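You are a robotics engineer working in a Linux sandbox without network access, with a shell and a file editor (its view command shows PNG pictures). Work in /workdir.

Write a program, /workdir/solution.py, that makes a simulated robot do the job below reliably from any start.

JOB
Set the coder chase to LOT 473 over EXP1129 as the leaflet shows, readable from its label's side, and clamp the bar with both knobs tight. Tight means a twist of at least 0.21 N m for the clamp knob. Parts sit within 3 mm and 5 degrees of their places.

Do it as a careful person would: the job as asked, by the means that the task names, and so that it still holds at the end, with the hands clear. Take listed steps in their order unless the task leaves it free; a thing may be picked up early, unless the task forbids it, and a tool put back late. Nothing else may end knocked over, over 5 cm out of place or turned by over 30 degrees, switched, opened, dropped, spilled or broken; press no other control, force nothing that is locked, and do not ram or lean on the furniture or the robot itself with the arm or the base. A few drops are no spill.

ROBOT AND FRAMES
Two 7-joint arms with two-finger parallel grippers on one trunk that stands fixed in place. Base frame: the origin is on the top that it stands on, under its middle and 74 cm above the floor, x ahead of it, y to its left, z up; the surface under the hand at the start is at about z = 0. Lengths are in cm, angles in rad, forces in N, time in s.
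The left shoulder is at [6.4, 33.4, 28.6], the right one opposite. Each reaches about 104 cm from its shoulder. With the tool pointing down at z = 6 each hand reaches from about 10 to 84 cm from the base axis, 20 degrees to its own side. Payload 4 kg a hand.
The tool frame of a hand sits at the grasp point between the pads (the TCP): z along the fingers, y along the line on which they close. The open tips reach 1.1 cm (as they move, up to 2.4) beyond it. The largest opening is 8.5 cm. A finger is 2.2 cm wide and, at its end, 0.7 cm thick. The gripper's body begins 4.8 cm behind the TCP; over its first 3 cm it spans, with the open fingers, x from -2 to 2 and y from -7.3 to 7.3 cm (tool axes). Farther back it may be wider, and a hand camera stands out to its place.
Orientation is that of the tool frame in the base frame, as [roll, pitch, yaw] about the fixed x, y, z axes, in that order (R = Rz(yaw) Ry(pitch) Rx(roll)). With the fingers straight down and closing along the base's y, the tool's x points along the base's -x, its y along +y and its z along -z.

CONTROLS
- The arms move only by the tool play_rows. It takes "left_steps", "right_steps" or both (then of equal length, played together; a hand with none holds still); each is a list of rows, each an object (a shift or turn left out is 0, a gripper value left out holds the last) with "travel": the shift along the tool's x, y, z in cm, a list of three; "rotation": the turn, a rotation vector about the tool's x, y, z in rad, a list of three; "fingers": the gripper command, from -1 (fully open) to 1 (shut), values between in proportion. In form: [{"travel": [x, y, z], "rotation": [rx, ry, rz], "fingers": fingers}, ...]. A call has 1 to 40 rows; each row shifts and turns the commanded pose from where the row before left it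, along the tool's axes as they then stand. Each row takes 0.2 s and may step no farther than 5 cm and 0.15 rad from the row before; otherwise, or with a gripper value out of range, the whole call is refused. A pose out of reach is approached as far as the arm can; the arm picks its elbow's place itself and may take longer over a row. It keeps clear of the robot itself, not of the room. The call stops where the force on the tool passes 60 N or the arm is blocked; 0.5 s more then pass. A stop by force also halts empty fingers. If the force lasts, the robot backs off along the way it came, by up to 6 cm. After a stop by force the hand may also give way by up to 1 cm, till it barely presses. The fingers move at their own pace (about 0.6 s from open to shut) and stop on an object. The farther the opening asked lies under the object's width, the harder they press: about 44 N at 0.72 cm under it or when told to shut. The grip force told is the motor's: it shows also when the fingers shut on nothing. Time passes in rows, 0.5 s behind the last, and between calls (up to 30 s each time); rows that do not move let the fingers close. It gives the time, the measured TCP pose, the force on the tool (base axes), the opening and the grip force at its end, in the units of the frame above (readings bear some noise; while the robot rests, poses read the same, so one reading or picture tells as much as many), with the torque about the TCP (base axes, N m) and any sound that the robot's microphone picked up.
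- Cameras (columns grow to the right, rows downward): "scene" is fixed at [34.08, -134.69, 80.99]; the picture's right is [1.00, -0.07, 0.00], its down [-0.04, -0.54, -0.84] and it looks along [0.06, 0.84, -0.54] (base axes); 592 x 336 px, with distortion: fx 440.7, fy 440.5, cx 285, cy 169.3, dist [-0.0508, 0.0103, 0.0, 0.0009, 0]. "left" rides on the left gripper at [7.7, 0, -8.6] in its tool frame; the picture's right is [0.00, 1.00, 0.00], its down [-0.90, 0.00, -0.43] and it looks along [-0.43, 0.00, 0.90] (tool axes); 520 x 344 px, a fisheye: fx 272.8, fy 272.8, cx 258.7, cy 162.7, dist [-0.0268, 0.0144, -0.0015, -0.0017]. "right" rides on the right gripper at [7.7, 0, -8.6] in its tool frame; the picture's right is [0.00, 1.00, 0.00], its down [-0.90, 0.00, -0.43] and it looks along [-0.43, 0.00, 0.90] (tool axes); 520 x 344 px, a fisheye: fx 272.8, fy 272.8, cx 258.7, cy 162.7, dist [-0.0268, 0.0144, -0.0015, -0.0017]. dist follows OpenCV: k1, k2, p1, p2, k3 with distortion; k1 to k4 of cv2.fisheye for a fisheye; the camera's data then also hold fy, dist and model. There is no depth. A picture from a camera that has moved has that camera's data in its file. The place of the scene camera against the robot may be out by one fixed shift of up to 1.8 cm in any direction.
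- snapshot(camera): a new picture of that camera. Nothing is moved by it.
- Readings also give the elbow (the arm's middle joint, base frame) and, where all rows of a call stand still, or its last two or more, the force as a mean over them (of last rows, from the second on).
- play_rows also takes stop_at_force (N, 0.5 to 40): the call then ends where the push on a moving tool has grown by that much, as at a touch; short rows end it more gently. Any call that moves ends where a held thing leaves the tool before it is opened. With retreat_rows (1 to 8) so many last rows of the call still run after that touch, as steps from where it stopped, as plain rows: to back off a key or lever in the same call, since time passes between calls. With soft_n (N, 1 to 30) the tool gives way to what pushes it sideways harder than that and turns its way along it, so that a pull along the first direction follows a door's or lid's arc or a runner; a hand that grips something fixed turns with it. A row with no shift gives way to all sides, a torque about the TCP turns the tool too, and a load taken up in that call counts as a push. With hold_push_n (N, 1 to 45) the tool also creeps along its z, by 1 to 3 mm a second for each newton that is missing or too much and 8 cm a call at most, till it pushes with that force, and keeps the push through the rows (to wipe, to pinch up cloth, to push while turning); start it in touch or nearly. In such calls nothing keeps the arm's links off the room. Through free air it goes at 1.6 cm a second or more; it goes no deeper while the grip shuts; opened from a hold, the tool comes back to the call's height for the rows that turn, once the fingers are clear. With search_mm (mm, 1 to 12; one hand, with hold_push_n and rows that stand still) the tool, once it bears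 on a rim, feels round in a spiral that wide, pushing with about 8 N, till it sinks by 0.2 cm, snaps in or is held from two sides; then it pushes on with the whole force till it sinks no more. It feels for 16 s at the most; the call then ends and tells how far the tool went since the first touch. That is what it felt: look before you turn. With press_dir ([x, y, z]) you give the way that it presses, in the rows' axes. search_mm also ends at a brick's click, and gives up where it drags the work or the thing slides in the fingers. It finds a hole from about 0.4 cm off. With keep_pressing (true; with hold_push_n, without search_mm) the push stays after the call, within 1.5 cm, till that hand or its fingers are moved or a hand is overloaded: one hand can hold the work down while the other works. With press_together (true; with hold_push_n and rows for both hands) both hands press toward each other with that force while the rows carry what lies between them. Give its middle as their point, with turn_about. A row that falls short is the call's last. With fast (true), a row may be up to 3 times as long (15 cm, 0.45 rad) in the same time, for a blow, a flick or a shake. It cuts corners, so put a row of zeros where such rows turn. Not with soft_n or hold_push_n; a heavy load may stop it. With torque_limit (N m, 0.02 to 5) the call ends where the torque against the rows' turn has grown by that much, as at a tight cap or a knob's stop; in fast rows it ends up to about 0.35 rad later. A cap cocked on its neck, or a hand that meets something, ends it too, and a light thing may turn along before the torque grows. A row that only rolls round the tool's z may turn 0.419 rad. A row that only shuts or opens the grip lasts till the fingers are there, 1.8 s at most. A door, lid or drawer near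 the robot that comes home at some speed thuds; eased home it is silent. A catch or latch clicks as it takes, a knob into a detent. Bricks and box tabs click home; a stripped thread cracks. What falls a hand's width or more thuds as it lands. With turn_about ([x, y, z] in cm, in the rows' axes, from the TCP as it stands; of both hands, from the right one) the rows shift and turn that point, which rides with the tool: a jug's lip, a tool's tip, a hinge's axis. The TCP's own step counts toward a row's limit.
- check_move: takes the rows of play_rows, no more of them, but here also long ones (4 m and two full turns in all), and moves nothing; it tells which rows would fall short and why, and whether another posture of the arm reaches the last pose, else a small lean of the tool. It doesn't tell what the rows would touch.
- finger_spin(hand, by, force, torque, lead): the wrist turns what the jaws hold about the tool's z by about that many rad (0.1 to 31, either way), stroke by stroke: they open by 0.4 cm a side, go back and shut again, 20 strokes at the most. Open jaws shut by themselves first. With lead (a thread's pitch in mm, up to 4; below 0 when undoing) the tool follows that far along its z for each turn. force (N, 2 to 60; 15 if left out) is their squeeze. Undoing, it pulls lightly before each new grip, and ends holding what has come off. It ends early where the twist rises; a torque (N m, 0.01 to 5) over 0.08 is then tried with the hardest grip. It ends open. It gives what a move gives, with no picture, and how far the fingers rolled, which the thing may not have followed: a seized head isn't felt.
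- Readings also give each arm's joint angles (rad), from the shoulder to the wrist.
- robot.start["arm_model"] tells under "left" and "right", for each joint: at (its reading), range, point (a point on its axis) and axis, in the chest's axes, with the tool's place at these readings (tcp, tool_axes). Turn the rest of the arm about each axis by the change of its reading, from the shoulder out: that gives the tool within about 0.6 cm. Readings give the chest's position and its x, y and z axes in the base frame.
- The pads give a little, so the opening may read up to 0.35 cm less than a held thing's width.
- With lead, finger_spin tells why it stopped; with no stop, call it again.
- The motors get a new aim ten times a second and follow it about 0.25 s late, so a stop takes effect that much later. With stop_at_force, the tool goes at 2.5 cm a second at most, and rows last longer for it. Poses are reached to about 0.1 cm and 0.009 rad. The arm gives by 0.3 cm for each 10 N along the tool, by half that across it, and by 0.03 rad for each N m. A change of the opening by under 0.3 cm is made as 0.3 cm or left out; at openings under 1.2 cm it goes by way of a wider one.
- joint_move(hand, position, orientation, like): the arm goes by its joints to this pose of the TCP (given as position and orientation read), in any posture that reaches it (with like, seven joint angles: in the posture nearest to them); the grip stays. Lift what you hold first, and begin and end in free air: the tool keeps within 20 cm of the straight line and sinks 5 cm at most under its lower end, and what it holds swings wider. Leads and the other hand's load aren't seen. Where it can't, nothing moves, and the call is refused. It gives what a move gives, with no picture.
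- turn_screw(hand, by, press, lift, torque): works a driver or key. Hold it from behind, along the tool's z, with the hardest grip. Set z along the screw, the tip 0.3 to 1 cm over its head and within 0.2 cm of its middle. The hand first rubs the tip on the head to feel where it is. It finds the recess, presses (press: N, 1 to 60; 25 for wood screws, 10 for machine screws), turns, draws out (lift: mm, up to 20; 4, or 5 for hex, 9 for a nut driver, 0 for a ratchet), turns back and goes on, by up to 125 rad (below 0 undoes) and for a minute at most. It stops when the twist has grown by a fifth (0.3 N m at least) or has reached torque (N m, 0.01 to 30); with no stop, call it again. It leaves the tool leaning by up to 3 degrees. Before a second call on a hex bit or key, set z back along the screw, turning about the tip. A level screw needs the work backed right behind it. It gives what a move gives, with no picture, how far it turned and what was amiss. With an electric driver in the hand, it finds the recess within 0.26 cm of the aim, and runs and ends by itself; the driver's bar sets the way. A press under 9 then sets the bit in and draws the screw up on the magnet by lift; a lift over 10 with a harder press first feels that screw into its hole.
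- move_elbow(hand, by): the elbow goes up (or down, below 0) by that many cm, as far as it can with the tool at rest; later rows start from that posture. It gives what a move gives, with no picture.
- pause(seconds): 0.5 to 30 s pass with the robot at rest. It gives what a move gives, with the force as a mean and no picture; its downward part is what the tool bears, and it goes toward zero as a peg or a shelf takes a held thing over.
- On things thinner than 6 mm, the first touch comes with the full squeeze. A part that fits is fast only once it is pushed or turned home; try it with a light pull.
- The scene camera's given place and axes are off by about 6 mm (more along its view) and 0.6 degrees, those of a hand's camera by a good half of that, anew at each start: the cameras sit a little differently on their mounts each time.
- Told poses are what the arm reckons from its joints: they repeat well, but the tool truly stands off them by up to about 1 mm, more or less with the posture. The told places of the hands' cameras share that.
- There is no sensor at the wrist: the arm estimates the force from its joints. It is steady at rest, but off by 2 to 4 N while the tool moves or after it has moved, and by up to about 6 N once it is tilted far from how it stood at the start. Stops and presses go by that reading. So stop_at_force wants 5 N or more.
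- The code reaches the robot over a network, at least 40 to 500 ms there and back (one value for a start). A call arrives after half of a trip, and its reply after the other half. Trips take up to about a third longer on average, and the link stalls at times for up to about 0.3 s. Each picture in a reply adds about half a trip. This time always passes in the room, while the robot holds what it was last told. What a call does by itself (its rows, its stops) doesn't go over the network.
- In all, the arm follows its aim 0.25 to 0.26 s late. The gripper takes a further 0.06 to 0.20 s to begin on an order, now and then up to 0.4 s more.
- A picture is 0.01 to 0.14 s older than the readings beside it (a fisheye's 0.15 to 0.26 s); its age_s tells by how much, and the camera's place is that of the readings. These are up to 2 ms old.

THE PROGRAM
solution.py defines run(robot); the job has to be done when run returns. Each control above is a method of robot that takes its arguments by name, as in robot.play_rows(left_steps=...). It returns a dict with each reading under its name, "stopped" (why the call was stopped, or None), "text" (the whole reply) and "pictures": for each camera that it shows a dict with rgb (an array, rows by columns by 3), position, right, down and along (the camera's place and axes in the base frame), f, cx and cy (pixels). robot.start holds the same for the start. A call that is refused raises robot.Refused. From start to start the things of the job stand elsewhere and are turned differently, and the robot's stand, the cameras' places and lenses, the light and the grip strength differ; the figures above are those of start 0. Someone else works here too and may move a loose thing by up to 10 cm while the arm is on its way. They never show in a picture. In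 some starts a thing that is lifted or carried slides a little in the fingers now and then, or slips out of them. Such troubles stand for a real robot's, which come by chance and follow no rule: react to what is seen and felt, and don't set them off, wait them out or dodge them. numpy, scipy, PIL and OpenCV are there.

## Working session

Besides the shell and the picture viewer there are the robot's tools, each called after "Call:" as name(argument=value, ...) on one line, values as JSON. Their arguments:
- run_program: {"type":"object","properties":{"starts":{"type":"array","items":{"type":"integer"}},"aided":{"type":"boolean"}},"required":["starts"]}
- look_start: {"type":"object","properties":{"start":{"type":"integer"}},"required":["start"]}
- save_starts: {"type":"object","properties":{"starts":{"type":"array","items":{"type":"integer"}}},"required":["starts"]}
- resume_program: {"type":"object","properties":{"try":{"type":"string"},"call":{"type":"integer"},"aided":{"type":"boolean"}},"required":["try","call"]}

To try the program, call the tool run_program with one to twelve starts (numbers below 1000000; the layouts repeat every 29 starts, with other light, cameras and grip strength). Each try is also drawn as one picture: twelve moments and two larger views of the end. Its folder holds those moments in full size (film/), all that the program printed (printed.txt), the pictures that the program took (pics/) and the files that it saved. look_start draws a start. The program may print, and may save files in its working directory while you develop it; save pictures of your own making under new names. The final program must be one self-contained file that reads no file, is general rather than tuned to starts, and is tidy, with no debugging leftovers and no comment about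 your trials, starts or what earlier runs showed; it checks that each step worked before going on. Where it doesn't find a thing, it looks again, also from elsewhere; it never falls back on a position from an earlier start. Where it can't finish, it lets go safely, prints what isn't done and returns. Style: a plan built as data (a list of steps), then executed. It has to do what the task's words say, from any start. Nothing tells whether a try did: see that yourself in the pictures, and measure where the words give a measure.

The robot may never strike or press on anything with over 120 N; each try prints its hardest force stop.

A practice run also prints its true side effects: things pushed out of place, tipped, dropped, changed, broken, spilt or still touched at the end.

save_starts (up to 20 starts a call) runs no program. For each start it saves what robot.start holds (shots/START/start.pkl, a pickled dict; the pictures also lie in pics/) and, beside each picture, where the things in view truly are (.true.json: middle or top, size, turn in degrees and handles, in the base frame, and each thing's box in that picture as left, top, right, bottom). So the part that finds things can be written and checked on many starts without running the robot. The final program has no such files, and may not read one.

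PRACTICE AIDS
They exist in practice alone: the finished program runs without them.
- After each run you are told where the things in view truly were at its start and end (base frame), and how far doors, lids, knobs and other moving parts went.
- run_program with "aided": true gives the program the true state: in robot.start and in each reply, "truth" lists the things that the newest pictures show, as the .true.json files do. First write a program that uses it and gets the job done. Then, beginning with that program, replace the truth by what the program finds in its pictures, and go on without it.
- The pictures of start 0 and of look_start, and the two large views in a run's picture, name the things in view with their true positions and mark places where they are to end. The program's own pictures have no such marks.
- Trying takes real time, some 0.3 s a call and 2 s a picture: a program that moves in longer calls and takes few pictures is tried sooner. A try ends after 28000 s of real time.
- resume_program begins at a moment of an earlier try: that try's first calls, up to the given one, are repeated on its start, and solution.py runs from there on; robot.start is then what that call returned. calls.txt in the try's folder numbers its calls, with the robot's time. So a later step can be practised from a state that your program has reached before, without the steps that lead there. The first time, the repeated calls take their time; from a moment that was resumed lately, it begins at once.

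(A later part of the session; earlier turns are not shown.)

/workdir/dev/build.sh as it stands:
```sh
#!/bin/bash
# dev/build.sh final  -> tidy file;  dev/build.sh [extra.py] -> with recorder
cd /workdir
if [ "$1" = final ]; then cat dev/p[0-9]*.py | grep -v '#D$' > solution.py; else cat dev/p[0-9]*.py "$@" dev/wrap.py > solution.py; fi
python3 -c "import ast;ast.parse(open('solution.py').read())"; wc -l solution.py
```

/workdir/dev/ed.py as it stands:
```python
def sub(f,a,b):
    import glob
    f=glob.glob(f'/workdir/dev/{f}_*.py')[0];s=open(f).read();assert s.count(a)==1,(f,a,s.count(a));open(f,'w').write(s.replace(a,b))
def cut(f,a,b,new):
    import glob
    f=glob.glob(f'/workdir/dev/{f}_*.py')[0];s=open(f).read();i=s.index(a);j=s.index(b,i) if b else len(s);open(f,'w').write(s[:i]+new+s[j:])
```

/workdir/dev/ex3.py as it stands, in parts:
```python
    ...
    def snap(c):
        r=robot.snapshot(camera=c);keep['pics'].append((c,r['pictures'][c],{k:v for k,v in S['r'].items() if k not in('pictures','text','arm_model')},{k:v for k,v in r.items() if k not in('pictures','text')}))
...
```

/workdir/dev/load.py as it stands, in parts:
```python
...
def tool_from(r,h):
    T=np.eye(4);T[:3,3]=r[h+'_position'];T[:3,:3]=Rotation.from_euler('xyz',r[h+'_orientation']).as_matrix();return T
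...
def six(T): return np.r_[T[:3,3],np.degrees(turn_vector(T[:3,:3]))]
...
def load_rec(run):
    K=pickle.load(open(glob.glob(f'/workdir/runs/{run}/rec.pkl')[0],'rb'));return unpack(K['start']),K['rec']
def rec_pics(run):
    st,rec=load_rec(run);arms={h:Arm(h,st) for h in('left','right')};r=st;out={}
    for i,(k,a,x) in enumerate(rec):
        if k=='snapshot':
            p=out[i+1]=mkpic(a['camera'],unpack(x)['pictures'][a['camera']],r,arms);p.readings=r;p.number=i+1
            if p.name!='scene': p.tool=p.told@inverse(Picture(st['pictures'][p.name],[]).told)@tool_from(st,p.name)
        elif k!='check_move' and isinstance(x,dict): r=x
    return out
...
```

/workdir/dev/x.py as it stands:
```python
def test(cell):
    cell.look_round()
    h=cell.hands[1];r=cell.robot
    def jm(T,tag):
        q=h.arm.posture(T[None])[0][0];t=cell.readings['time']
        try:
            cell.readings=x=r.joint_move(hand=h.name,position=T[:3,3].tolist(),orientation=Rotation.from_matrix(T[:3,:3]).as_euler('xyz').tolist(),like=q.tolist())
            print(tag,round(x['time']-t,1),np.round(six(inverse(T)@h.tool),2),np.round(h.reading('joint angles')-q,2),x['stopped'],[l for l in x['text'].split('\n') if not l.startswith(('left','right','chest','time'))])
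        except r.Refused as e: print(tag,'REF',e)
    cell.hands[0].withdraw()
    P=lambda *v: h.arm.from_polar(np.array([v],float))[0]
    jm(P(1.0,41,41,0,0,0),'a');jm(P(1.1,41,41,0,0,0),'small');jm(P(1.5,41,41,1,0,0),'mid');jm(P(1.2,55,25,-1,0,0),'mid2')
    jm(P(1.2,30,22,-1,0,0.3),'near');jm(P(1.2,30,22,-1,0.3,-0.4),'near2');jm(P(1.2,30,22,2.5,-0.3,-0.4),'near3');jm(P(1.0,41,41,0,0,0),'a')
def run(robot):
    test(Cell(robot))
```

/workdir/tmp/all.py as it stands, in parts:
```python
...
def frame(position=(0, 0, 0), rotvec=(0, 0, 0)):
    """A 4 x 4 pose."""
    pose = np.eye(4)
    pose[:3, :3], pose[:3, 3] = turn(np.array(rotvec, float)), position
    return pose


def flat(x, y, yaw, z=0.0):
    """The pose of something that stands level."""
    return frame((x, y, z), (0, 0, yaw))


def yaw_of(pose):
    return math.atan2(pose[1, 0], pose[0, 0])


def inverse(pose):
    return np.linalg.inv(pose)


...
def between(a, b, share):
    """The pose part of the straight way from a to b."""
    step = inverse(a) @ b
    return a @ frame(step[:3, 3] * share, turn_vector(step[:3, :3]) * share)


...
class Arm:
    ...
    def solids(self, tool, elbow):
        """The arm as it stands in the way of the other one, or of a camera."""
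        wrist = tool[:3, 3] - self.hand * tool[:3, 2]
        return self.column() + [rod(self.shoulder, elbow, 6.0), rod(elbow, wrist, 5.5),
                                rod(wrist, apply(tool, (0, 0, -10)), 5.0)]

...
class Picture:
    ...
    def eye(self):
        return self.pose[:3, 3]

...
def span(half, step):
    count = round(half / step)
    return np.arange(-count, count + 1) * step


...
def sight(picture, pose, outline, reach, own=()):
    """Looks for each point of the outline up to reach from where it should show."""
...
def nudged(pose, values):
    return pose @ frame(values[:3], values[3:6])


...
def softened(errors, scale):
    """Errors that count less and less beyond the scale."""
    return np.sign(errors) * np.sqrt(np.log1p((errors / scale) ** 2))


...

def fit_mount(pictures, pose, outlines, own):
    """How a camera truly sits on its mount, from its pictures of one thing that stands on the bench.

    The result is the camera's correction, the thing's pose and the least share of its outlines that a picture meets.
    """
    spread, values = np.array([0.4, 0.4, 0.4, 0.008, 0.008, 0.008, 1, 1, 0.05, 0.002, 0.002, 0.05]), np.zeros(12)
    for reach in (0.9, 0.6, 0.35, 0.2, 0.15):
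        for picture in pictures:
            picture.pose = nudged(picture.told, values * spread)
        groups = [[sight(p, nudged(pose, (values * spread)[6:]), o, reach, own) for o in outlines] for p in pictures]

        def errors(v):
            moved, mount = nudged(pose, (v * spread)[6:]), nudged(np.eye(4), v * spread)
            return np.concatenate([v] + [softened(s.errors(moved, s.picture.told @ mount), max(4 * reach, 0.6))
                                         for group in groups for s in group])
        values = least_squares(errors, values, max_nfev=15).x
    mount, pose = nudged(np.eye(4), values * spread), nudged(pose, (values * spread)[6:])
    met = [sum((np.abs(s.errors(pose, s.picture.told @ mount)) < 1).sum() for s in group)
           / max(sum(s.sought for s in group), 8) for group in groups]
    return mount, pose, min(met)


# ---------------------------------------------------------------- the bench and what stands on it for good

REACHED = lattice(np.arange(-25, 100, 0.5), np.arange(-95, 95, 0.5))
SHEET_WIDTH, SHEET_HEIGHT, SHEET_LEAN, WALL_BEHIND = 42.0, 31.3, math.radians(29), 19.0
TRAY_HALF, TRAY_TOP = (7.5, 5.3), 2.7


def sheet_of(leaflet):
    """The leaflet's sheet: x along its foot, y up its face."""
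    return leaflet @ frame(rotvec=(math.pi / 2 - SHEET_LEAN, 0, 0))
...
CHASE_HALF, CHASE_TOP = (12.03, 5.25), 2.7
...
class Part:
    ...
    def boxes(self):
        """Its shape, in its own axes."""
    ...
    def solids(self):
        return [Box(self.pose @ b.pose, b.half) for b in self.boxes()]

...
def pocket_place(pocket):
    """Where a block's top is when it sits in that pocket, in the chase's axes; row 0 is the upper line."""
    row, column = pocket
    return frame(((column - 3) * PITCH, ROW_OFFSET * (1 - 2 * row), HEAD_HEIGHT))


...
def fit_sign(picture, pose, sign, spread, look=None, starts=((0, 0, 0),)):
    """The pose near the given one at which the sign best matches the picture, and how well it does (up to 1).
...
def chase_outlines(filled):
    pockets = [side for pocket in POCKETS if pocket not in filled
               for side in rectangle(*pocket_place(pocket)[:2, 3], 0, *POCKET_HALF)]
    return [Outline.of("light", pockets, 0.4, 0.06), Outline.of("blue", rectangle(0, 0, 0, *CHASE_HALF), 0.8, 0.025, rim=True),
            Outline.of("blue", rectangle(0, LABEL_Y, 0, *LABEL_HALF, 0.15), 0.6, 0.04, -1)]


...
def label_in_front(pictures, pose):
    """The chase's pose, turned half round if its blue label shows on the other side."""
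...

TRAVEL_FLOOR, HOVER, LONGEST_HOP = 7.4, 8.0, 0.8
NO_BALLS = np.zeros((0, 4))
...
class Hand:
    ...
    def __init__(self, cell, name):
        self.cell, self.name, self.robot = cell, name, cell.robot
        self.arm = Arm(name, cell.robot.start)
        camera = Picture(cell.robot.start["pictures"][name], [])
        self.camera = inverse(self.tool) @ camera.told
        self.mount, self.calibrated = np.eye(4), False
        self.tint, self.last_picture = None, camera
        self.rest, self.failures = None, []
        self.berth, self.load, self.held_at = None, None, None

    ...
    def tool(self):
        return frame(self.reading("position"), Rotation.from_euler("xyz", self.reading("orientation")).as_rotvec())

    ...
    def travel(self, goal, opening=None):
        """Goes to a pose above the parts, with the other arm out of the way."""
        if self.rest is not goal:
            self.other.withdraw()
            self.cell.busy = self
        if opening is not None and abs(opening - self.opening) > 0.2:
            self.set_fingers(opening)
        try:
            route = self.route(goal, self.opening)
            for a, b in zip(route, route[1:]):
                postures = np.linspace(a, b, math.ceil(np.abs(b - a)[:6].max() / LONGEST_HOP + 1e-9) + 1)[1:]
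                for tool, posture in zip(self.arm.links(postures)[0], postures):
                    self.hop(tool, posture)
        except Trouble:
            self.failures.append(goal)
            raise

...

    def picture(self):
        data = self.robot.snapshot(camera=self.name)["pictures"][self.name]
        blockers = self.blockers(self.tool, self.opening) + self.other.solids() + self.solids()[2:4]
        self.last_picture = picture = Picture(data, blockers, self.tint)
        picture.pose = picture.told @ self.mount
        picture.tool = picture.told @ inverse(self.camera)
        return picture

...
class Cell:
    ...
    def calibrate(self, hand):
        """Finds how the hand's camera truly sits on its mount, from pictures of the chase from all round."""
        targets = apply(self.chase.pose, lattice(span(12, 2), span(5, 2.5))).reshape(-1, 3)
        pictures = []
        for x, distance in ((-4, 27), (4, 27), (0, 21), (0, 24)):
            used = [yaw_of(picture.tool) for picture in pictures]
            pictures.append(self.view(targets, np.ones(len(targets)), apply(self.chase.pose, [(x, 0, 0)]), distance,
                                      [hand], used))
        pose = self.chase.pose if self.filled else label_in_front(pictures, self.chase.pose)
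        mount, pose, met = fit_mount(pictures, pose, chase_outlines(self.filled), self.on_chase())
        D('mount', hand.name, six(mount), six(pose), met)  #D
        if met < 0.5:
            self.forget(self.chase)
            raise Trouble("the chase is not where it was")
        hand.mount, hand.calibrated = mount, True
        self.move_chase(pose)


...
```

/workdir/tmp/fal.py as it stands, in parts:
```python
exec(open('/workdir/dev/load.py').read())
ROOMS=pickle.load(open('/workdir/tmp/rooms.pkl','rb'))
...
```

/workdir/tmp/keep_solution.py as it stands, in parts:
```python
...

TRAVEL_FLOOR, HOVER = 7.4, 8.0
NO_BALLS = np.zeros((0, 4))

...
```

```bash
cd /workdir; dev/lg 023_start47 150 | grep -v "joint_move\|gripped\|stroke" | sed -n 5,100p
```

```text
posture left [-1.02,-0.029,0,2.127,0,1.044,-0.943] [-0.817,-0.038,0.202,2.135,0.009,1.044,-0.951]
===== 1 set L in line 1 110.8 call 41
mount right [-0.033,-0.047,-0.372,0.026,0.056,1.0] [27.011,33.042,2.822,-0.111,-0.012,49.784] 0.899
take right the type L [0.197,0.039,0,0,0,0.222] [-3.319,22.623,3.8,161.433] 0.968 4.8 [0.25,0,1.199,180.0,0,0]
feel [0.025,-0.032,0.009,-0.034,0.286,0.203] [-1.5,-0.5,1.1]
held [-0.097,-0.003,0.02,0,0,0]
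load [0,0,0,0,0,0]
chase fit [-0.056,-0.1,-0.001,-0.009,-0.01,-0.072] [0.977,1.0,1.0]
# 70 play_rows {'stop_at_force': 8.0} stopped in row 3  175.8
feel [0.033,-0.053,-2.101,0.203,0.197,-0.079] [-1.2,-0.6,0.8]
# 71 play_rows {'hold_push_n': 6,'search_mm': 4,'press_dir': [-0.0029999955000020342,0.0015926457495540984,0.9999942317366218]} stopped in row 2 (righ
searched [-0.282,-0.013,0.059,0.433,0.196,-0.194] [('stopped','stopped in row 2 (right hand): it sank and bears again,or is held from two sides; the c
seated [0.032,0.029,0.044,0.007,0.01,-0.334] True
===== 2 set O in line 1 185.8 call 75
mount left [-0.642,0.136,-0.097,-0.38,0.493,-0.186] [26.908,33.035,2.782,-0.103,-0.044,50.921] 0.848
take left the type O [0.246,-0.138,0,0,0,1.352] [38.612,64.693,3.8,-80.445] 0.986 4.8 [1.176,0,1.167,173.237,0,-48.878]
feel [-0.005,0.082,-0.047,-0.002,0.114,0.146] [-1.8,-1.2,0.2]
held [0.039,-0.062,-0.049,0,0,0]
load [-0.023,0.006,-0.161,-0.261,-0.879,-0.153]
chase fit [0.103,0.068,-0.021,0.009,-0.034,-0.045] [0.976,1.0,0.933]
feel [-0.091,0.075,0.004,-0.379,-0.01,0.212] [2.0,0.3,0.1]
seated [-0.01,-0.007,0.121,-0.018,0.155,0.194] True
===== 3 set T in line 1 264.7 call 107
take right the type T [-0.029,0.227,0,0,0,-0.111] [2.375,14.86,3.8,100.555] 0.979 4.8 [0.25,0,1.199,180.0,0,0]
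feel [0.009,-0.028,-0.031,-0.206,-0.001,0.288] [-0.7,0.3,0.1]
held [-0.201,0.004,-0.036,0,0,0]
load [0,0,0,0,0,0]
chase fit [-0.107,-0.138,0.025,-0.022,0.01,-1.005] [0.971,0.911,0.967]
# 128 play_rows {'stop_at_force': 8.0} stopped in row 2  295.9
feel [0.035,0.042,-2.145,0.154,-0.021,-0.206] [-1.1,-1.5,0.4]
# 129 play_rows {'hold_push_n': 6,'search_mm': 4,'press_dir': [-1.406752318799942e-16,0.0005926535550997553,0.9999998243808667]} stopped in row 2 (rig
searched [-0.309,0.066,-0.005,0.387,0.78,-0.436] [('stopped','stopped in row 2 (right hand): it sank and bears again,or is held from two sides; the co
seated [0.034,0.01,0.178,-0.03,-0.045,0.241] True
===== 4 set 4 in line 1 306.1 call 133
take left the type 4 [-0.314,-0.492,0,0,0,-0.333] [57.252,55.341,3.8,143.45] 0.959 4.8 [0.358,0,1.47,0,-170.833,0]
feel [-0.073,-0.018,0.019,-0.033,0.115,0.061] [-0.1,0.7,-0.6]
held [-0.076,0.051,0.024,0,0,0]
load [0,0,0,0,0,0]
chase fit [-0.029,0.073,-0.011,-0.008,0.004,1.055] [0.917,1.0,0.967]
feel [-0.027,-0.022,-0.048,-0.056,0.073,0.105] [-2.0,2.5,0.3]
seated [0.052,-0.055,0.169,0.017,-0.007,-0.357] True
===== 5 set 7 in line 1 337.4 call 155
take left the type 7 [-0.116,0.037,0,0,0,-0.892] [21.466,-0.456,3.8,-109.979] 0.984 4.8 [0.358,0,1.47,0,-170.833,0]
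feel [-0.071,-0.022,0.009,-0.092,-0.172,0.005] [-0.1,0.3,-0.4]
held [-0.032,0.06,0.03,0,0,0]
load [0,0,0,0,0,0]
chase fit [0.02,-0.027,-0.002,-0.008,-0.004,0.029] [0.963,1.0,0.967]
feel [-0.018,0.016,-0.024,-0.032,-0.152,-0.093] [0.2,1.3,1.6]
seated [-0.017,-0.02,0.25,-0.037,0.022,0.444] True
===== 6 set 3 in line 1 391.2 call 179
take left the type 3 [-0.325,0.413,0,0,0,0.354] [44.953,19.852,3.8,-60.232] 0.982 4.8 [0.25,0,1.199,180.0,0,0]
feel [0.018,-0.062,-0.011,-0.091,0,-0.128] [0.4,0,0.8]
held [-0.019,-0.046,0.03,0,0,0]
load [0,0,0,0,0,0]
chase fit [0.077,-0.058,-0.005,0.001,0.006,0.307] [0.952,0.958,0.917]
feel [-0.031,0.007,-0.047,-0.127,-0.127,-0.076] [-0.3,0.1,-0.8]
seated [0.09,0.031,0.185,0.003,-0.028,0.068] True
===== 7 set E in line 2 420.9 call 199
take right the type E [-0.181,-0.044,0,0,0,-0.698] [22.934,5.04,3.8,122.372] 0.98 4.8 [0.25,0,1.199,180.0,0,0]
feel [0.007,-0.031,-0.011,0.091,0,0.046] [-1.2,0.1,0]
held [-0.103,0.003,-0.022,0,0,0]
load [0,0,0,0,0,0]
chase fit [-0.001,-0.083,0,-0.004,0.015,-1.491] [0.935,1.0,1.0]
# 217 play_rows {'stop_at_force': 8.0} stopped in row 2  449.1
feel [-0.01,0.058,-2.114,0.231,0.228,0.152] [-1.2,0.1,-0.8]
# 218 play_rows {'hold_push_n': 6,'search_mm': 4,'press_dir': [-0.003999989333341905,0.0015926401752805685,0.9999907317483525]} stopped in row 2 (righ
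searched [-0.301,-0.028,0.005,-0.238,0.686,0.041] [('stopped','stopped in row 2 (right hand): it sank and bears again,or is held from two sides; the c
seated [0.02,0.05,0.064,-0.038,-0.144,-0.659] True
===== 8 set X in line 2 458.9 call 222
take right the type X [0.065,0.066,0,0,0,-0.963] [53.1,23.612,3.8,-147.602] 0.968 4.8 [0.358,0,1.47,0,-170.833,0]
feel [-0.048,-0.031,-0.007,-0.122,-0.459,0.195] [0.2,-1.2,-0.6]
held [0.138,-0.013,-0.007,0,0,0]
load [0,0,0,0,0,0]
chase fit [0.06,-0.036,0.002,-0.002,-0.01,0.081] [1.0,1.0,1.0]
# 237 play_rows {'stop_at_force': 8.0} stopped in row 3  487.6
feel [0.33,-0.074,-1.999,0.043,0.24,0.116] [0.4,1.3,0.4]
searched [-0.069,0.102,-0.017,-0.391,0.355,-0.448] [('stopped',None),('time',506.4),('the right tool went since the first touch',[-0.04,0.05,0])]
seated [0.051,0.027,-0.144,0.033,0.077,-0.559] True
===== 9 set P in line 2 509.7 call 242
take right the type P [-0.466,-0.211,0,0,0,0.48] [32.978,22.36,3.8,-40.314] 0.979 4.0 [0.25,0,1.199,180.0,0,0]
feel [0.059,0.053,0.019,-0.206,0.115,-0.207] [-0.9,-0.5,1.5]
held [-0.224,0.008,-0.006,0,0,0]
load [-0.032,0.001,-0.302,-0.173,0.174,0.25]
chase fit [-0.025,0.114,0.015,0.001,-0.002,-0.178] [0.972,1.0,0.967]
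# 257 play_rows {'stop_at_force': 8.0} stopped in row 2  544.3
feel [-0.041,-0.031,-2.08,0.288,-0.188,-0.08] [-0.8,-0.6,0.7]
# 258 play_rows {'hold_push_n': 6,'search_mm': 4,'press_dir': [2.5110122314764283e-16,0.005592624435545495,0.9999843611536745]} stopped in row 2 (righ
searched [-0.37,-0.083,0.029,-0.865,0.219,-0.709] [('stopped','stopped in row 2 (right hand): it sank and bears again,or is held from two sides; the c
seated [-0.008,0.051,0.077,-0.034,-0.112,-0.129] True
===== 10 set 1 in line 2 554.5 call 262
take left the type 1 [0.019,-0.491,0,0,0,0.294] [20.492,50.98,3.8,-25.475] 0.981 4.8 [0.707,0,1.385,0,-161.665,0]
feel [0.05,-0.05,-0.084,0.125,-0.057,-0.274] [-1.0,1.1,-1.0]
held [0.012,0.052,-0.085,0,0,0]
load [0,0,0,0,0,0]
# 282 play_rows {'stop_at_force': 6} stopped in row 9  587.5
feel [0.055,0.002,-0.435,-0.081,0.057,-0.032] [-1.9,2.2,0.2]
```

```bash
cd /workdir; cat > tmp/cal.py <<'EOF'
exec(open('/workdir/dev/load.py').read())
import re
def D(*a): pass
out=[]
for run in sys.argv[1:]:
    P=rec_pics(run);L=open(f'/workdir/runs/{run}/log.txt').read().split('\n');snaps=[];H={};filled={}
    for i,l in enumerate(L):
        m=re.match(r'# (\d+) snap',l)
        if m: snaps.append(int(m[1]))
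        ls=[np.array(eval(x)) for x in re.findall(r'\[[-0-9., e]*\]',l)]
        m=re.match(r'===== (\d+)',l)
        if m: filled={p:1 for p in ([(0,c) for c in(0,1,2,4,5,6)]+[(1,c) for c in range(7)])[:max(int(m[1])-1,0)]}
        if l.startswith('mount'):
            h=l.split()[1];H[h]=dict(run=run,hand=h,pics=[P[n] for n in snaps[-4:]],mount=frame(ls[0][:3],np.radians(ls[0][3:])),chase=frame(ls[1][:3],np.radians(ls[1][3:])),filled=dict(filled),pairs=[])
        m=re.match(r'take (\w+) the type (\w)',l)
        if m: tk=(m[1],m[2],flat(*ls[1][:2],math.radians(ls[1][3]),3.8),P[snaps[-1]])
        if l.startswith('take') and not m: tk=None
        if l.startswith('held') and tk and tk[0] in H: H[tk[0]]['pairs'].append((*tk[1:],P[snaps[-1]]))
    for h in H.values():
        if len(h['pairs'])>=2:
            h['pairs']=h['pairs'][:6]
            for p in h['pics']+[q for pr in h['pairs'] for q in pr[2:]]: p.readings=None;p.rgb=p.rgb.astype(np.float32)
            out.append(h)
pickle.dump(out,open('/workdir/tmp/cal.pkl','wb'));print(len(out))
EOF
python3 tmp/cal.py 018_start5 019_start21 019_start24 019_start14 020_start42 022_start59 023_start45 023_start47 023_start60 023_start61; ls -la tmp/cal.pkl
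cat > tmp/cal2.py <<'EOF'
exec(open('/workdir/dev/load.py').read())
def D(*a): pass
C=pickle.load(open('/workdir/tmp/cal.pkl','rb'))
def fit_mount2(pictures,pose,outlines,own,st,sr,zs=0.05):
    spread=np.array([[0.4]*3+[0.008]*3,[1,1,zs,0.002,0.002,0.05]]+[[st]*3+[sr]*3]*len(pictures));values=np.zeros(spread.size)
    def poses(v):
        mount,thing,*offs=[nudged(np.eye(4),row) for row in v.reshape(-1,6)*spread]
        return mount,pose@thing,[p.told@off@mount for p,off in zip(pictures,offs)]
    for reach in (0.9,0.6,0.35,0.2,0.15):
        _,moved,cams=poses(values)
        for p,c in zip(pictures,cams): p.pose=c
        groups=[[sight(p,moved,o,reach,own) for o in outlines] for p in pictures]
        def errors(v):
            _,moved,cams=poses(v)
            return np.concatenate([v]+[softened(s.errors(moved,c),max(4*reach,0.6)) for g,c in zip(groups,cams) for s in g])
        values=least_squares(errors,values,max_nfev=15).x
    return poses(values)[:2]+((values.reshape(-1,6)*spread)[2:],)
def held(h,mount):
    r=[]
    for sign,pose,a,b in h['pairs']:
        ps=[]
        for p in(a,b):
            p.pose=p.told@mount;q,m=fit_sign(p,pose,sign,(.3,.3,0,0,0,.05),None,list(itertools.product(span(.6,.15),span(.6,.15),[0])));ps.append(q[:3,3])
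        r.append(((ps[1]-ps[0])@b.tool[:3,:3])[:2])
    return np.array(r)
res=collections.defaultdict(list)
for h in C:
    own=Part('chase',np.eye(4)).boxes()[1:]+[s for p in h['filled'] for s in Part('type',pocket_place(p)).solids()]
    ch=flat(*h['chase'][:2,3],yaw_of(h['chase']),2.7);s=f"{h['run'][-7:]} {h['hand'][0]} yaws {np.degrees([yaw_of(p.tool) for p in h['pics']]).round()} "
    r=held(h,h['mount']);res['old'].append(r.mean(0));s+=f"old {r.mean(0)}"
    for key in eval(sys.argv[1]):
        m,c,offs=fit_mount2(h['pics'],ch,chase_outlines(h['filled']),own,*key);r=held(h,m);res[key].append(r.mean(0));s+=f" | {r.mean(0)} z{c[2,3]:.2f} {six(m)}"
    print(s,flush=True)
for k,v in res.items(): print(k,np.sqrt((np.array(v)**2).mean(0))*10,np.mean(v,0)*10)
EOF
python3 tmp/cal2.py "[(0.05,0.002,0.03)]"
```

```text
20
-rw-r--r-- 1 agent agent 1053354062 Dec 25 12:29 tmp/cal.pkl
_start5 r yaws [ 67. -89. 157.   0.] old [-0.   -0.04] | [-0.01 -0.01] z2.70 [-0.09  0.34 -0.29 -0.17  0.19  0.15]
_start5 l yaws [ -90.   90.   -0. -180.] old [-0.   -0.04] | [ 0.   -0.02] z2.70 [-0.1  -0.2   0.38  0.03  0.34 -0.21]
start21 l yaws [ -45. -157.   90.   22.] old [-0.02 -0.02] | [-0.02 -0.  ] z2.70 [-0.02 -0.33  0.48 -0.31 -0.24  0.12]
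start21 r yaws [  45.  -67.  157. -135.] old [-0.03  0.02] | [-0.03  0.02] z2.70 [-0.09 -0.01 -0.21  0.01  0.06  0.07]
start24 r yaws [ -67.   68. -180.    0.] old [0.   0.07] | [-0.03  0.07] z2.70 [-0.01  0.08  0.13 -0.14 -0.29 -0.11]
start24 l yaws [   0. -158.  135.  -67.] old [-0.02  0.  ] | [-0.04 -0.02] z2.70 [ 0.05  0.    0.43 -0.1  -0.17  0.09]
start14 r yaws [ -45.  135. -135.   45.] old [-0.02 -0.01] | [-0.03 -0.01] z2.70 [ 0.12 -0.03 -0.41 -0.36  0.26  0.13]
start14 l yaws [ -45. -135.   67.  157.] old [-0.08  0.1 ] | [-0.03  0.09] z2.71 [-0.26  0.53  0.65 -0.23 -0.5   0.06]
start42 r yaws [ 135.  -68.   22. -135.] old [-0.    0.06] | [-0.05  0.06] z2.70 [ 0.22 -0.61  0.41  0.12  0.04 -0.02]
start42 l yaws [-113.   45.  158.  -23.] old [-0.02  0.01] | [-0.03  0.02] z2.70 [ 0.21  0.04 -0.2  -0.11  0.16  0.03]
start59 l yaws [  -0. -180.  -90.   90.] old [-0.04  0.12] | [-0.05  0.07] z2.70 [-0.12 -0.21 -0.5  -0.06  0.15 -0.13]
start59 r yaws [ -23.  157.   67. -135.] old [ 0.03 -0.07] | [-0.01 -0.04] z2.70 [-0.28  0.32  0.47 -0.13 -0.03  0.12]
start45 r yaws [  45.  -67.  157. -135.] old [-0.01  0.07] | [-0.02  0.08] z2.70 [ 0.14  0.26  0.12 -0.06 -0.06  0.03]
start45 l yaws [ -68.  112.   22. -157.] old [-0.02  0.01] | [-0.01  0.03] z2.70 [ 0.39 -0.01 -0.41 -0.39  0.15 -0.15]
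start47 r yaws [ 112.  -67.   22. -158.] old [-0.03 -0.01] | [0.01 0.01] z2.70 [-0.05 -0.07 -0.25  0.08  0.22  0.36]
start47 l yaws [ -22.  135. -113.   45.] old [-0.04  0.02] | [-0.02  0.03] z2.70 [-0.58  0.13 -0.02 -0.34  0.34 -0.02]
start60 r yaws [  22. -135.  135.  -45.] old [ 0.01 -0.04] | [ 0.   -0.01] z2.70 [-0.28  0.31 -0.51 -0.09  0.17  0.11]
start60 l yaws [-135.  -23.   90.  158.] old [-0.02 -0.01] | [-0.02  0.  ] z2.70 [-0.03 -0.26  0.49  0.27 -0.    0.1 ]
start61 r yaws [  45. -135.  -45.  135.] old [ 0.   -0.08] | [-0.04 -0.05] z2.70 [ 0.05 -0.03  0.15  0.01  0.11 -0.04]
start61 l yaws [-113.   -0.   90. -180.] old [-0.03  0.05] | [-0.05  0.05] z2.70 [ 0.01  0.23  0.05  0.05  0.08 -0.18]
old [0.28 0.54] [-0.17  0.12]
(0.05, 0.002, 0.03) [0.29 0.43] [-0.24  0.17]
```

```bash
cd /workdir; cat > tmp/t.py <<'EOF'
exec(open('/workdir/dev/load.py').read())
def D(*a): pass
C=pickle.load(open('/workdir/tmp/cal.pkl','rb'))
for h in C:
  if h['run']=='023_start47' and h['hand']=='right':
    for sign,pose,a,b in h['pairs']:
        ps=[]
        for p in(a,b):
            p.pose=p.told@h['mount'];q,m=fit_sign(p,pose,sign,(.3,.3,0,0,0,.05),None,list(itertools.product(span(.6,.15),span(.6,.15),[0])));print(sign,p.number,six(inverse(pose)@q),round(m,3),six(inverse(pose)@p.tool))
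EOF
python3 tmp/t.py; grep -n -A8 "^take right the type L" runs/023_start47/log.txt | cut -c1-200
```

```text
L 56 [-0.    0.    0.    0.    0.   -0.05] 0.968 [   0.09   -0.1     9.19 -179.84    0.49   -0.18]
L 61 [-0.05 -0.01  0.    0.    0.   -0.2 ] 0.964 [  0.29  -0.01   1.18 179.92  -0.5    0.4 ]
T 114 [-0.    0.    0.    0.    0.   -0.01] 0.979 [  0.44  -0.21   9.18 179.99   0.09  -0.02]
T 119 [-0.02 -0.    0.    0.    0.   -0.74] 0.96 [  0.43  -0.     1.23 179.66  -0.42  -0.  ]
E 204 [ 0. -0.  0.  0.  0.  0.] 0.98 [  0.47   0.03   9.19 179.85   1.18   0.  ]
E 209 [ 0.01 -0.01  0.    0.    0.   -0.74] 0.963 [  0.36  -0.01   1.22 179.93  -0.16  -0.07]
X 225 [ 0. -0.  0.  0.  0. -0.] 0.968 [   0.78   -0.17    9.45    1.23 -170.72   -0.47]
X 230 [-0.03  0.07  0.    0.    0.   -0.83] 0.951 [   0.18    0.08    1.48   -0.34 -171.16   -0.22]
P 245 [0. 0. 0. 0. 0. 0.] 0.979 [  0.81   0.38   9.18 179.93  -0.53   0.34]
P 250 [-0.09  0.15  0.    0.    0.   -1.19] 0.96 [  0.38   0.14   1.21 179.88   0.29   0.33]
1 308 [-0.  0.  0.  0.  0. -0.] 0.966 [   0.84    0.18    9.14 -179.99   -1.55   -0.01]
1 313 [-0.05 -0.02  0.    0.    0.    0.04] 0.952 [  0.26  -0.02   1.18 179.94  -0.01  -0.26]
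69:take right the type L [0.197, 0.039, 0.0, 0.0, 0.0, 0.222] [-3.319, 22.623, 3.8, 161.433] 0.968 4.8 [0.25, 0.0, 1.199, 180.0, 0.0, 0.0]
70-feel [0.025, -0.032, 0.009, -0.034, 0.286, 0.203] [-1.5, -0.5, 1.1]
71-gripped 2.8 25.8
72-# 61 snap right
73-  fit type L 0.964
74-held [-0.097, -0.003, 0.02, 0.0, 0.0, 0.0]
75-# 64 joint_move {'hand': 'right'}  168.1
76-# 65 joint_move {'hand': 'right'}  170.8
77-# 66 joint_move {'hand': 'right'}  172.5
```

```bash
cd /workdir; rm tmp/close.pkl; cat > tmp/t.py <<'EOF'
exec(open('/workdir/dev/load.py').read())
np.set_printoptions(precision=3)
for run in sys.argv[1:]:
    st,rec=load_rec(run);r=st;out=collections.defaultdict(list);snap=collections.defaultdict(list)
    def told(d): return frame(d['position'],Rotation.from_matrix(np.array([d['right'],d['down'],d['along']]).T).as_rotvec())
    cam={h:inverse(tool_from(st,h))@told(st['pictures'][h]) for h in('left','right')}
    for k,a,x in rec:
        if k=='snapshot' and a['camera']!='scene':
            h=a['camera'];out[h].append(six(inverse(tool_from(r,h))@told(x['pictures'][h])@inverse(cam[h])))
            if h+'_position' in x: snap[h].append(six(inverse(tool_from(x,h))@told(x['pictures'][h])@inverse(cam[h])))
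        elif k!='check_move' and isinstance(x,dict): r=x
    for h in out:
        print(run,h,six(cam[h]),'mean',np.mean(out[h],0),'sd',np.std(out[h],0))
        if snap[h]: print('   snap mean',np.mean(snap[h],0),'sd',np.std(snap[h],0))
print([k for k in x.keys()]); print([[k for k in x.keys()] for k,a,x in rec if k=='snapshot'][-1])
EOF
python3 tmp/t.py 023_start47 023_start45 023_start60 023_start61 022_start59
```

```text
Traceback (most recent call last):
  File "/workdir/tmp/t.py", line 9, in <module>
    h=a['camera'];out[h].append(six(inverse(tool_from(r,h))@told(x['pictures'][h])@inverse(cam[h])))
                                            ~~~~~~~~~^^^^^
  File "<string>", line 6, in tool_from
KeyError: 'left_position'
```

```bash
cd /workdir; python3 - <<'EOF'
exec(open('/workdir/dev/load.py').read())
st,rec=load_rec('023_start47')
seen=set()
for k,a,x in rec:
    if isinstance(x,dict):
        key=(k,tuple(x.keys()))
        if key not in seen: seen.add(key);print(k,list(a.keys()),list(x.keys()))
print({k:v for k,v in st['pictures']['right'].items() if k!='rgb'})
EOF
```

```text
check_move ['left_steps'] ['stopped', 'text', 'every row is in reach', 'pictures']
play_rows ['left_steps'] ['stopped', 'text', 'time', 'left_position', 'left_orientation', 'left_contact_force', 'left_moment', 'left_gripper_width', 'left_gripper_force', 'left_joint angles', 'left_elbow', 'right_position', 'right_orientation', 'right_contact_force', 'right_moment', 'right_gripper_width', 'right_gripper_force', 'right_joint angles', 'right_elbow', "left joints allow a turn about the tool's z of", 'chest position', 'chest axes', 'pictures']
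joint_move ['hand', 'position', 'orientation', 'like'] ['stopped', 'text', 'time', 'left_position', 'left_orientation', 'left_contact_force', 'left_moment', 'left_gripper_width', 'left_gripper_force', 'left_joint angles', 'left_elbow', 'right_position', 'right_orientation', 'right_contact_force', 'right_moment', 'right_gripper_width', 'right_gripper_force', 'right_joint angles', 'right_elbow', 'chest position', 'chest axes', 'pictures']
play_rows ['right_steps'] ['stopped', 'text', 'time', 'left_position', 'left_orientation', 'left_contact_force', 'left_moment', 'left_gripper_width', 'left_gripper_force', 'left_joint angles', 'left_elbow', 'right_position', 'right_orientation', 'right_contact_force', 'right_moment', 'right_gripper_width', 'right_gripper_force', 'right_joint angles', 'right_elbow', "right joints allow a turn about the tool's z of", 'chest position', 'chest axes', 'pictures']
snapshot ['camera'] ['stopped', 'text', 'taken', 'pictures']
play_rows ['right_steps'] ['stopped', 'text', 'time', 'left_position', 'left_orientation', 'left_contact_force', 'left_mean force', 'left_moment', 'left_gripper_width', 'left_gripper_force', 'left_joint angles', 'left_elbow', 'right_position', 'right_orientation', 'right_contact_force', 'right_mean force', 'right_moment', 'right_gripper_width', 'right_gripper_force', 'right_joint angles', 'right_elbow', "right joints allow a turn about the tool's z of", 'chest position', 'chest axes', 'pictures']
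play_rows ['right_steps', 'stop_at_force'] ['stopped', 'text', 'time', 'left_position', 'left_orientation', 'left_contact_force', 'left_moment', 'left_gripper_width', 'left_gripper_force', 'left_joint angles', 'left_elbow', 'right_position', 'right_orientation', 'right_contact_force', 'right_moment', 'right_gripper_width', 'right_gripper_force', 'right_joint angles', 'right_elbow', "right joints allow a turn about the tool's z of", 'chest position', 'chest axes', 'stopped in row 3 (right hand)', 'pictures']
play_rows ['right_steps', 'hold_push_n', 'search_mm', 'press_dir'] ['stopped', 'text', 'time', 'left_position', 'left_orientation', 'left_contact_force', 'left_mean force', 'left_moment', 'left_gripper_width', 'left_gripper_force', 'left_joint angles', 'left_elbow', 'right_position', 'right_orientation', 'right_contact_force', 'right_mean force', 'right_moment', 'right_gripper_width', 'right_gripper_force', 'right_joint angles', 'right_elbow', "right joints allow a turn about the tool's z of", 'the right tool went since the first touch', 'chest position', 'chest axes', 'stopped in row 2 (right hand)', 'pictures']
play_rows ['left_steps'] ['stopped', 'text', 'time', 'left_position', 'left_orientation', 'left_contact_force', 'left_mean force', 'left_moment', 'left_gripper_width', 'left_gripper_force', 'left_joint angles', 'left_elbow', 'right_position', 'right_orientation', 'right_contact_force', 'right_mean force', 'right_moment', 'right_gripper_width', 'right_gripper_force', 'right_joint angles', 'right_elbow', "left joints allow a turn about the tool's z of", 'chest position', 'chest axes', 'pictures']
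play_rows ['right_steps', 'stop_at_force'] ['stopped', 'text', 'time', 'left_position', 'left_orientation', 'left_contact_force', 'left_moment', 'left_gripper_width', 'left_gripper_force', 'left_joint angles', 'left_elbow', 'right_position', 'right_orientation', 'right_contact_force', 'right_moment', 'right_gripper_width', 'right_gripper_force', 'right_joint angles', 'right_elbow', "right joints allow a turn about the tool's z of", 'chest position', 'chest axes', 'stopped in row 2 (right hand)', 'pictures']
play_rows ['right_steps', 'hold_push_n', 'search_mm', 'press_dir'] ['stopped', 'text', 'time', 'left_position', 'left_orientation', 'left_contact_force', 'left_mean force', 'left_moment', 'left_gripper_width', 'left_gripper_force', 'left_joint angles', 'left_elbow', 'right_position', 'right_orientation', 'right_contact_force', 'right_mean force', 'right_moment', 'right_gripper_width', 'right_gripper_force', 'right_joint angles', 'right_elbow', "right joints allow a turn about the tool's z of", 'the right tool went since the first touch', 'chest position', 'chest axes', 'pictures']
play_rows ['left_steps', 'stop_at_force'] ['stopped', 'text', 'time', 'left_position', 'left_orientation', 'left_contact_force', 'left_moment', 'left_gripper_width', 'left_gripper_force', 'left_joint angles', 'left_elbow', 'right_position', 'right_orientation', 'right_contact_force', 'right_moment', 'right_gripper_width', 'right_gripper_force', 'right_joint angles', 'right_elbow', "left joints allow a turn about the tool's z of", 'chest position', 'chest axes', 'stopped in row 9 (left hand)', 'pictures']
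play_rows ['left_steps', 'stop_at_force'] ['stopped', 'text', 'time', 'left_position', 'left_orientation', 'left_contact_force', 'left_moment', 'left_gripper_width', 'left_gripper_force', 'left_joint angles', 'left_elbow', 'right_position', 'right_orientation', 'right_contact_force', 'right_moment', 'right_gripper_width', 'right_gripper_force', 'right_joint angles', 'right_elbow', "left joints allow a turn about the tool's z of", 'chest position', 'chest axes', 'stopped in row 3 (left hand)', 'pictures']
play_rows ['right_steps', 'torque_limit'] ['stopped', 'text', 'time', 'left_position', 'left_orientation', 'left_contact_force', 'left_moment', 'left_gripper_width', 'left_gripper_force', 'left_joint angles', 'left_elbow', 'right_position', 'right_orientation', 'right_contact_force', 'right_moment', 'right_gripper_width', 'right_gripper_force', 'right_joint angles', 'right_elbow', "right joints allow a turn about the tool's z of", 'chest position', 'chest axes', 'stopped in row 5 (right hand)', 'pictures']
play_rows ['right_steps', 'torque_limit'] ['stopped', 'text', 'time', 'left_position', 'left_orientation', 'left_contact_force', 'left_moment', 'left_gripper_width', 'left_gripper_force', 'left_joint angles', 'left_elbow', 'right_position', 'right_orientation', 'right_contact_force', 'right_moment', 'right_gripper_width', 'right_gripper_force', 'right_joint angles', 'right_elbow', "right joints allow a turn about the tool's z of", 'chest position', 'chest axes', 'stopped in row 6 (right hand)', 'pictures']
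play_rows ['left_steps', 'torque_limit'] ['stopped', 'text', 'time', 'left_position', 'left_orientation', 'left_contact_force', 'left_moment', 'left_gripper_width', 'left_gripper_force', 'left_joint angles', 'left_elbow', 'right_position', 'right_orientation', 'right_contact_force', 'right_moment', 'right_gripper_width', 'right_gripper_force', 'right_joint angles', 'right_elbow', "left joints allow a turn about the tool's z of", 'chest position', 'chest axes', 'stopped in row 4 (left hand)', 'pictures']
play_rows ['left_steps', 'torque_limit'] ['stopped', 'text', 'time', 'left_position', 'left_orientation', 'left_contact_force', 'left_moment', 'left_gripper_width', 'left_gripper_force', 'left_joint angles', 'left_elbow', 'right_position', 'right_orientation', 'right_contact_force', 'right_moment', 'right_gripper_width', 'right_gripper_force', 'right_joint angles', 'right_elbow', "left joints allow a turn about the tool's z of", 'chest position', 'chest axes', 'stopped in row 8 (left hand)', 'pictures']
play_rows ['left_steps', 'torque_limit'] ['stopped', 'text', 'time', 'left_position', 'left_orientation', 'left_contact_force', 'left_moment', 'left_gripper_width', 'left_gripper_force', 'left_joint angles', 'left_elbow', 'right_position', 'right_orientation', 'right_contact_force', 'right_moment', 'right_gripper_width', 'right_gripper_force', 'right_joint angles', 'right_elbow', "left joints allow a turn about the tool's z of", 'chest position', 'chest axes', 'stopped in row 7 (left hand)', 'pictures']
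{'position': array([29.71,  4.68, 41.44]), 'right': array([0., 1., 0.]), 'down': array([ 0.9 , -0.  ,  0.43]), 'along': array([ 0.43,  0.  , -0.9 ]), 'f': 272.8, 'cx': 258.7, 'cy': 162.7, 'fy': 272.8, 'dist': array([-0.03,  0.01, -0.  , -0.  ]), 'model': 'fisheye', 'age_s': 0.178}
```

```bash
cd /workdir; sed -i "s/elif k!='check_move' and isinstance(x,dict): r=x/elif isinstance(x,dict) and 'left_position' in x: r=x/; \$d" tmp/t.py; python3 tmp/t.py 023_start47 023_start45 023_start60 023_start61 022_start59
```

```text
023_start47 left [  7.72    0.057  -8.65  -20.    -20.063  88.469] mean [-0.027 -0.052  0.026 -0.02   0.056 -0.032] sd [0.032 0.037 0.02  0.057 0.052 0.046]
023_start47 right [  7.603   0.049  -8.635 -19.971 -20.044  88.378] mean [ 0.101 -0.034  0.016 -0.073  0.033  0.06 ] sd [0.064 0.059 0.021 0.066 0.049 0.037]
023_start45 left [  7.727   0.032  -8.635 -19.977 -19.998  88.411] mean [-0.056 -0.022 -0.003  0.001 -0.018 -0.008] sd [0.039 0.039 0.02  0.056 0.051 0.04 ]
023_start45 right [  7.743   0.076  -8.655 -19.982 -19.978  88.429] mean [-0.042 -0.066  0.033  0.005  0.    -0.013] sd [0.049 0.07  0.029 0.055 0.052 0.042]
023_start60 left [  7.7    -0.007  -8.62  -20.002 -19.922  88.366] mean [-0.032 -0.005 -0.015  0.066 -0.043  0.027] sd [0.03  0.036 0.018 0.051 0.042 0.043]
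023_start60 right [  7.71    0.024  -8.61  -20.014 -19.927  88.377] mean [-0.051 -0.042 -0.015  0.048 -0.039  0.02 ] sd [0.045 0.035 0.02  0.046 0.05  0.042]
023_start61 left [  7.66   -0.008  -8.61  -20.141 -20.033  88.355] mean [ 0.038 -0.001  0.004  0.048  0.135  0.001] sd [0.043 0.029 0.03  0.096 0.083 0.027]
023_start61 right [  7.723  -0.09   -8.625 -20.195 -20.01   88.299] mean [-0.007  0.072  0.027  0.151  0.147  0.051] sd [0.037 0.031 0.021 0.102 0.084 0.044]
022_start59 left [  7.75   -0.018  -8.65  -19.993 -19.915  88.315] mean [-0.072  0.022  0.011  0.017 -0.036  0.019] sd [0.036 0.049 0.017 0.059 0.045 0.036]
022_start59 right [  7.723   0.03   -8.605 -19.938 -19.931  88.334] mean [-0.062 -0.028 -0.033 -0.003 -0.061 -0.004] sd [0.06  0.054 0.019 0.05  0.047 0.057]
```

```bash
cd /workdir; python3 tmp/cal2.py "[(0.04,0.001,0.03),(0.08,0.001,0.02),(0.08,0.003,0.03)]" | tail -4
```

```text
old [0.28 0.54] [-0.17  0.12]
(0.04, 0.001, 0.03) [0.29 0.43] [-0.24  0.16]
(0.08, 0.001, 0.02) [0.3  0.43] [-0.25  0.17]
(0.08, 0.003, 0.03) [0.3  0.42] [-0.25  0.18]
```

```bash
cd /workdir; rm tmp/cal.pkl; cat > tmp/e.py <<'EOF'
exec(open('/workdir/dev/ed.py').read())
cut('p3','def fit_mount(',None,'''def fit_mount(pictures, pose, outlines, own):
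    """How a camera truly sits on its mount, from its pictures of one thing that stands on the bench.

    The result is the camera's correction, the thing's pose and the least share of its outlines that a picture meets.
    The arm may be a little off its told pose in each picture.
    """
    spread = np.array([(0.4, 0.4, 0.4, 0.008, 0.008, 0.008), (1, 1, 0.03, 0.002, 0.002, 0.05)]
                      + [(0.06, 0.06, 0.06, 0.002, 0.002, 0.002)] * len(pictures))

    def poses(values):
        mount, moved, *offs = (nudged(np.eye(4), row) for row in values.reshape(-1, 6) * spread)
        return mount, pose @ moved, [picture.told @ off @ mount for picture, off in zip(pictures, offs)]

    def misses(values):
        _, thing, cameras = poses(values)
        return [np.concatenate([s.errors(thing, camera) for s in group]) for group, camera in zip(groups, cameras)]

    values = np.zeros(spread.size)
    for reach in (0.9, 0.6, 0.35, 0.2, 0.15):
        _, thing, cameras = poses(values)
        for picture, camera in zip(pictures, cameras):
            picture.pose = camera
        groups = [[sight(picture, thing, outline, reach, own) for outline in outlines] for picture in pictures]
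        values = least_squares(lambda v: np.r_[v, softened(np.concatenate(misses(v)), max(4 * reach, 0.6))], values,
                               max_nfev=15).x
    met = [(np.abs(miss) < 1).sum() / max(sum(s.sought for s in group), 8)
           for miss, group in zip(misses(values), groups)]
    return *poses(values)[:2], min(met)


''')
sub('p7','''        pose = self.chase.pose if self.filled else label_in_front(pictures, self.chase.pose)
''','''        pose = flat(*self.chase.pose[:2, 3], yaw_of(self.chase.pose), CHASE_TOP)
        pose = pose if self.filled else label_in_front(pictures, pose)
''')
sub('p6','TRAVEL_FLOOR, HOVER, LONGEST_HOP = 7.4, 8.0, 0.8','TRAVEL_FLOOR, HOVER = 7.4, 8.0\nLONGEST_HOP = np.array([0.8] * 6 + [3.0])')
sub('p6','math.ceil(np.abs(b - a)[:6].max() / LONGEST_HOP + 1e-9)','math.ceil(np.abs((b - a) / LONGEST_HOP).max() + 1e-9)')
sub('p6','''        self.camera = inverse(self.tool) @ camera.told
''','''        self.camera, self.pictures_taken = inverse(self.tool) @ camera.told, 1
''')
sub('p6','''    def picture(self):
''','''    def picture(self):
        """A new picture.  The camera's place on the tool is kept as a mean, since the readings bear some noise."""
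''')
sub('p6','''        picture.pose = picture.told @ self.mount
''','''        self.pictures_taken += 1
        self.camera = between(self.camera, inverse(self.tool) @ picture.told, 1 / self.pictures_taken)
        picture.pose = picture.told @ self.mount
''')
EOF
python3 tmp/e.py; grep -n "gripped 0\|=====\|snap" runs/022_start45/log.txt | sed -n '/set T/,+6p'; for r in 45 47 60; do grep -A9 "=====" runs/022_start$r/log.txt | grep -B1 -A3 "gripped 0.0" ; grep "=====" runs/022_start$r/log.txt | tail -1; done; sed -n 138,150p runs/022_start45/calls.txt | cut -c1-100
```

```text
138:===== 3 set T in line 1 293.2 call 130
143:# 135 snap right
146:gripped 0.0 30.9
147:# 140 snap right
151:# 147 snap right
156:# 151 snap right
162:# 155 snap right
feel [0.089, -0.014, 0.019, -0.32, -0.115, 0.115] [-1.5, 1.2, 1.7]
gripped 0.0 30.9
# 140 snap right
===== 3 set T in line 1 293.2 call 130
feel [-0.028, -0.017, -0.095, 0.085, 0.344, -0.313] [1.8, -0.8, 0.5]
gripped 0.0 20.8
# 162 snap left
  fit type 7 0.0
===== 5 set 7 in line 1 328.3 call 152
feel [-0.003, -0.043, 0.039, 0.023, -0.115, -0.129] [-0.8, 1.7, 4.8]
gripped 0.0 22.6
# 70 snap right
  fit type O 0.0
TROUBLE the type O was not gripped
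===== 2 set O in line 1 163.0 call 62
138 313.6 s play_rows
139 315.2 s play_rows
140 315.3 s snapshot
141 316.6 s play_rows
142 316.6 s check_move
143 318.2 s play_rows
144 319.1 s play_rows
145 319.9 s play_rows
146 330.7 s joint_move
147 330.8 s snapshot
148 332.1 s play_rows
149 332.9 s play_rows
150 335.3 s joint_move
```

```bash
cd /workdir; printf "RESUME=('022_start45',3);ONLY=[3]\nHand.pictures_taken=1\n" > dev/x.py; dev/build.sh dev/x.py
```

```text
2135 solution.py
```

Call:
resume_program(try="022_start45", call=145)

```text
start 45: the program ran to its end; ended at 530 s after 100 calls; force stops 0; side effects: cc type2 is still touched; picture: runs/024_start45/film.png
truly, at the start (base frame, cm): coder chase middle [30.0, 27.9, 3.4], turned -135.0 degrees; letter l type block middle [22.6, 37.7, 1.9], turned 136.0 degrees; letter o type block middle [24.7, 50.3, 1.9], turned 61.0 degrees; letter t type block middle [1.2, 12.6, 1.9], turned -162.0 degrees; four type block middle [59.9, 33.1, 1.9], turned -61.0 degrees; seven type block middle [11.3, -8.2, 1.9], turned 119.0 degrees; three type block middle [55.9, 59.4, 1.9], turned -8.0 degrees; letter e type block middle [33.1, 7.5, 1.9], turned 165.0 degrees; letter x type block middle [30.2, 43.8, 1.9], turned -69.0 degrees; letter p type block middle [31.7, -2.7, 1.9], turned -80.0 degrees; one type block middle [43.5, 62.1, 1.9], turned 128.0 degrees; one type block middle [33.2, 18.1, 1.9], turned -103.0 degrees; two type block middle [46.2, 30.8, 1.9], turned 43.0 degrees; nine type block middle [5.6, 24.6, 1.9], turned -148.0 degrees; clamp bar middle [47.5, 23.7, 0.5], turned -141.0 degrees; clamp knob middle [63.4, 39.8, 1.0], turned 136.0 degrees
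truly, at the end (base frame, cm): coder chase middle [30.0, 27.9, 3.4], turned -135.0 degrees; letter l type block middle [36.6, 30.9, 2.3], turned -135.0 degrees; letter o type block middle [35.0, 29.3, 2.3], turned -135.0 degrees; letter t type block middle [20.5, 70.4, 35.3], turned -111.0 degrees; four type block middle [59.9, 33.1, 1.9], turned -61.0 degrees; seven type block middle [11.3, -8.2, 1.9], turned 119.0 degrees; three type block middle [55.9, 59.4, 1.9], turned -8.0 degrees; letter e type block middle [33.1, 7.5, 1.9], turned 165.0 degrees; letter x type block middle [30.2, 43.8, 1.9], turned -69.0 degrees; letter p type block middle [31.7, -2.7, 1.9], turned -80.0 degrees; one type block middle [43.5, 62.1, 1.9], turned 128.0 degrees; one type block middle [33.2, 18.1, 1.9], turned -103.0 degrees; two type block middle [46.2, 30.8, 1.9], turned 43.0 degrees; nine type block middle [5.6, 24.6, 1.9], turned -147.0 degrees; clamp bar middle [47.5, 23.7, 0.5], turned -141.0 degrees; clamp knob middle [63.4, 39.8, 1.0], turned 136.0 degrees
set T in line 1: the type T is not where it was
set T in line 1: no free way for the left hand
set T in line 1: joint_move was refused: it found no way there; nothing moved
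set T in line 1: joint_move was refused: it found no way there; nothing moved
set T in line 1: joint_move was refused: it found no way there; nothing moved
set T in line 1: joint_move was refused: it found no way there; nothing moved
set T in line 1: joint_move was refused: it found no way there; nothing moved
set T in line 1: joint_move was refused: it found no way there; nothing moved
Not done: set T in line 1; set 4 in line 1; set 7 in line 1; set 3 in line 1; set E in line 2; set X in line 2; set P in line 2; set 1 in line 2; set 1 in line 2; set 2 in line 2; set 9 in line 2; lay the bar over the studs; put a knob on the left stud; put a knob on the right stud; tighten the left knob; tighten the right knob; clear the hands
```

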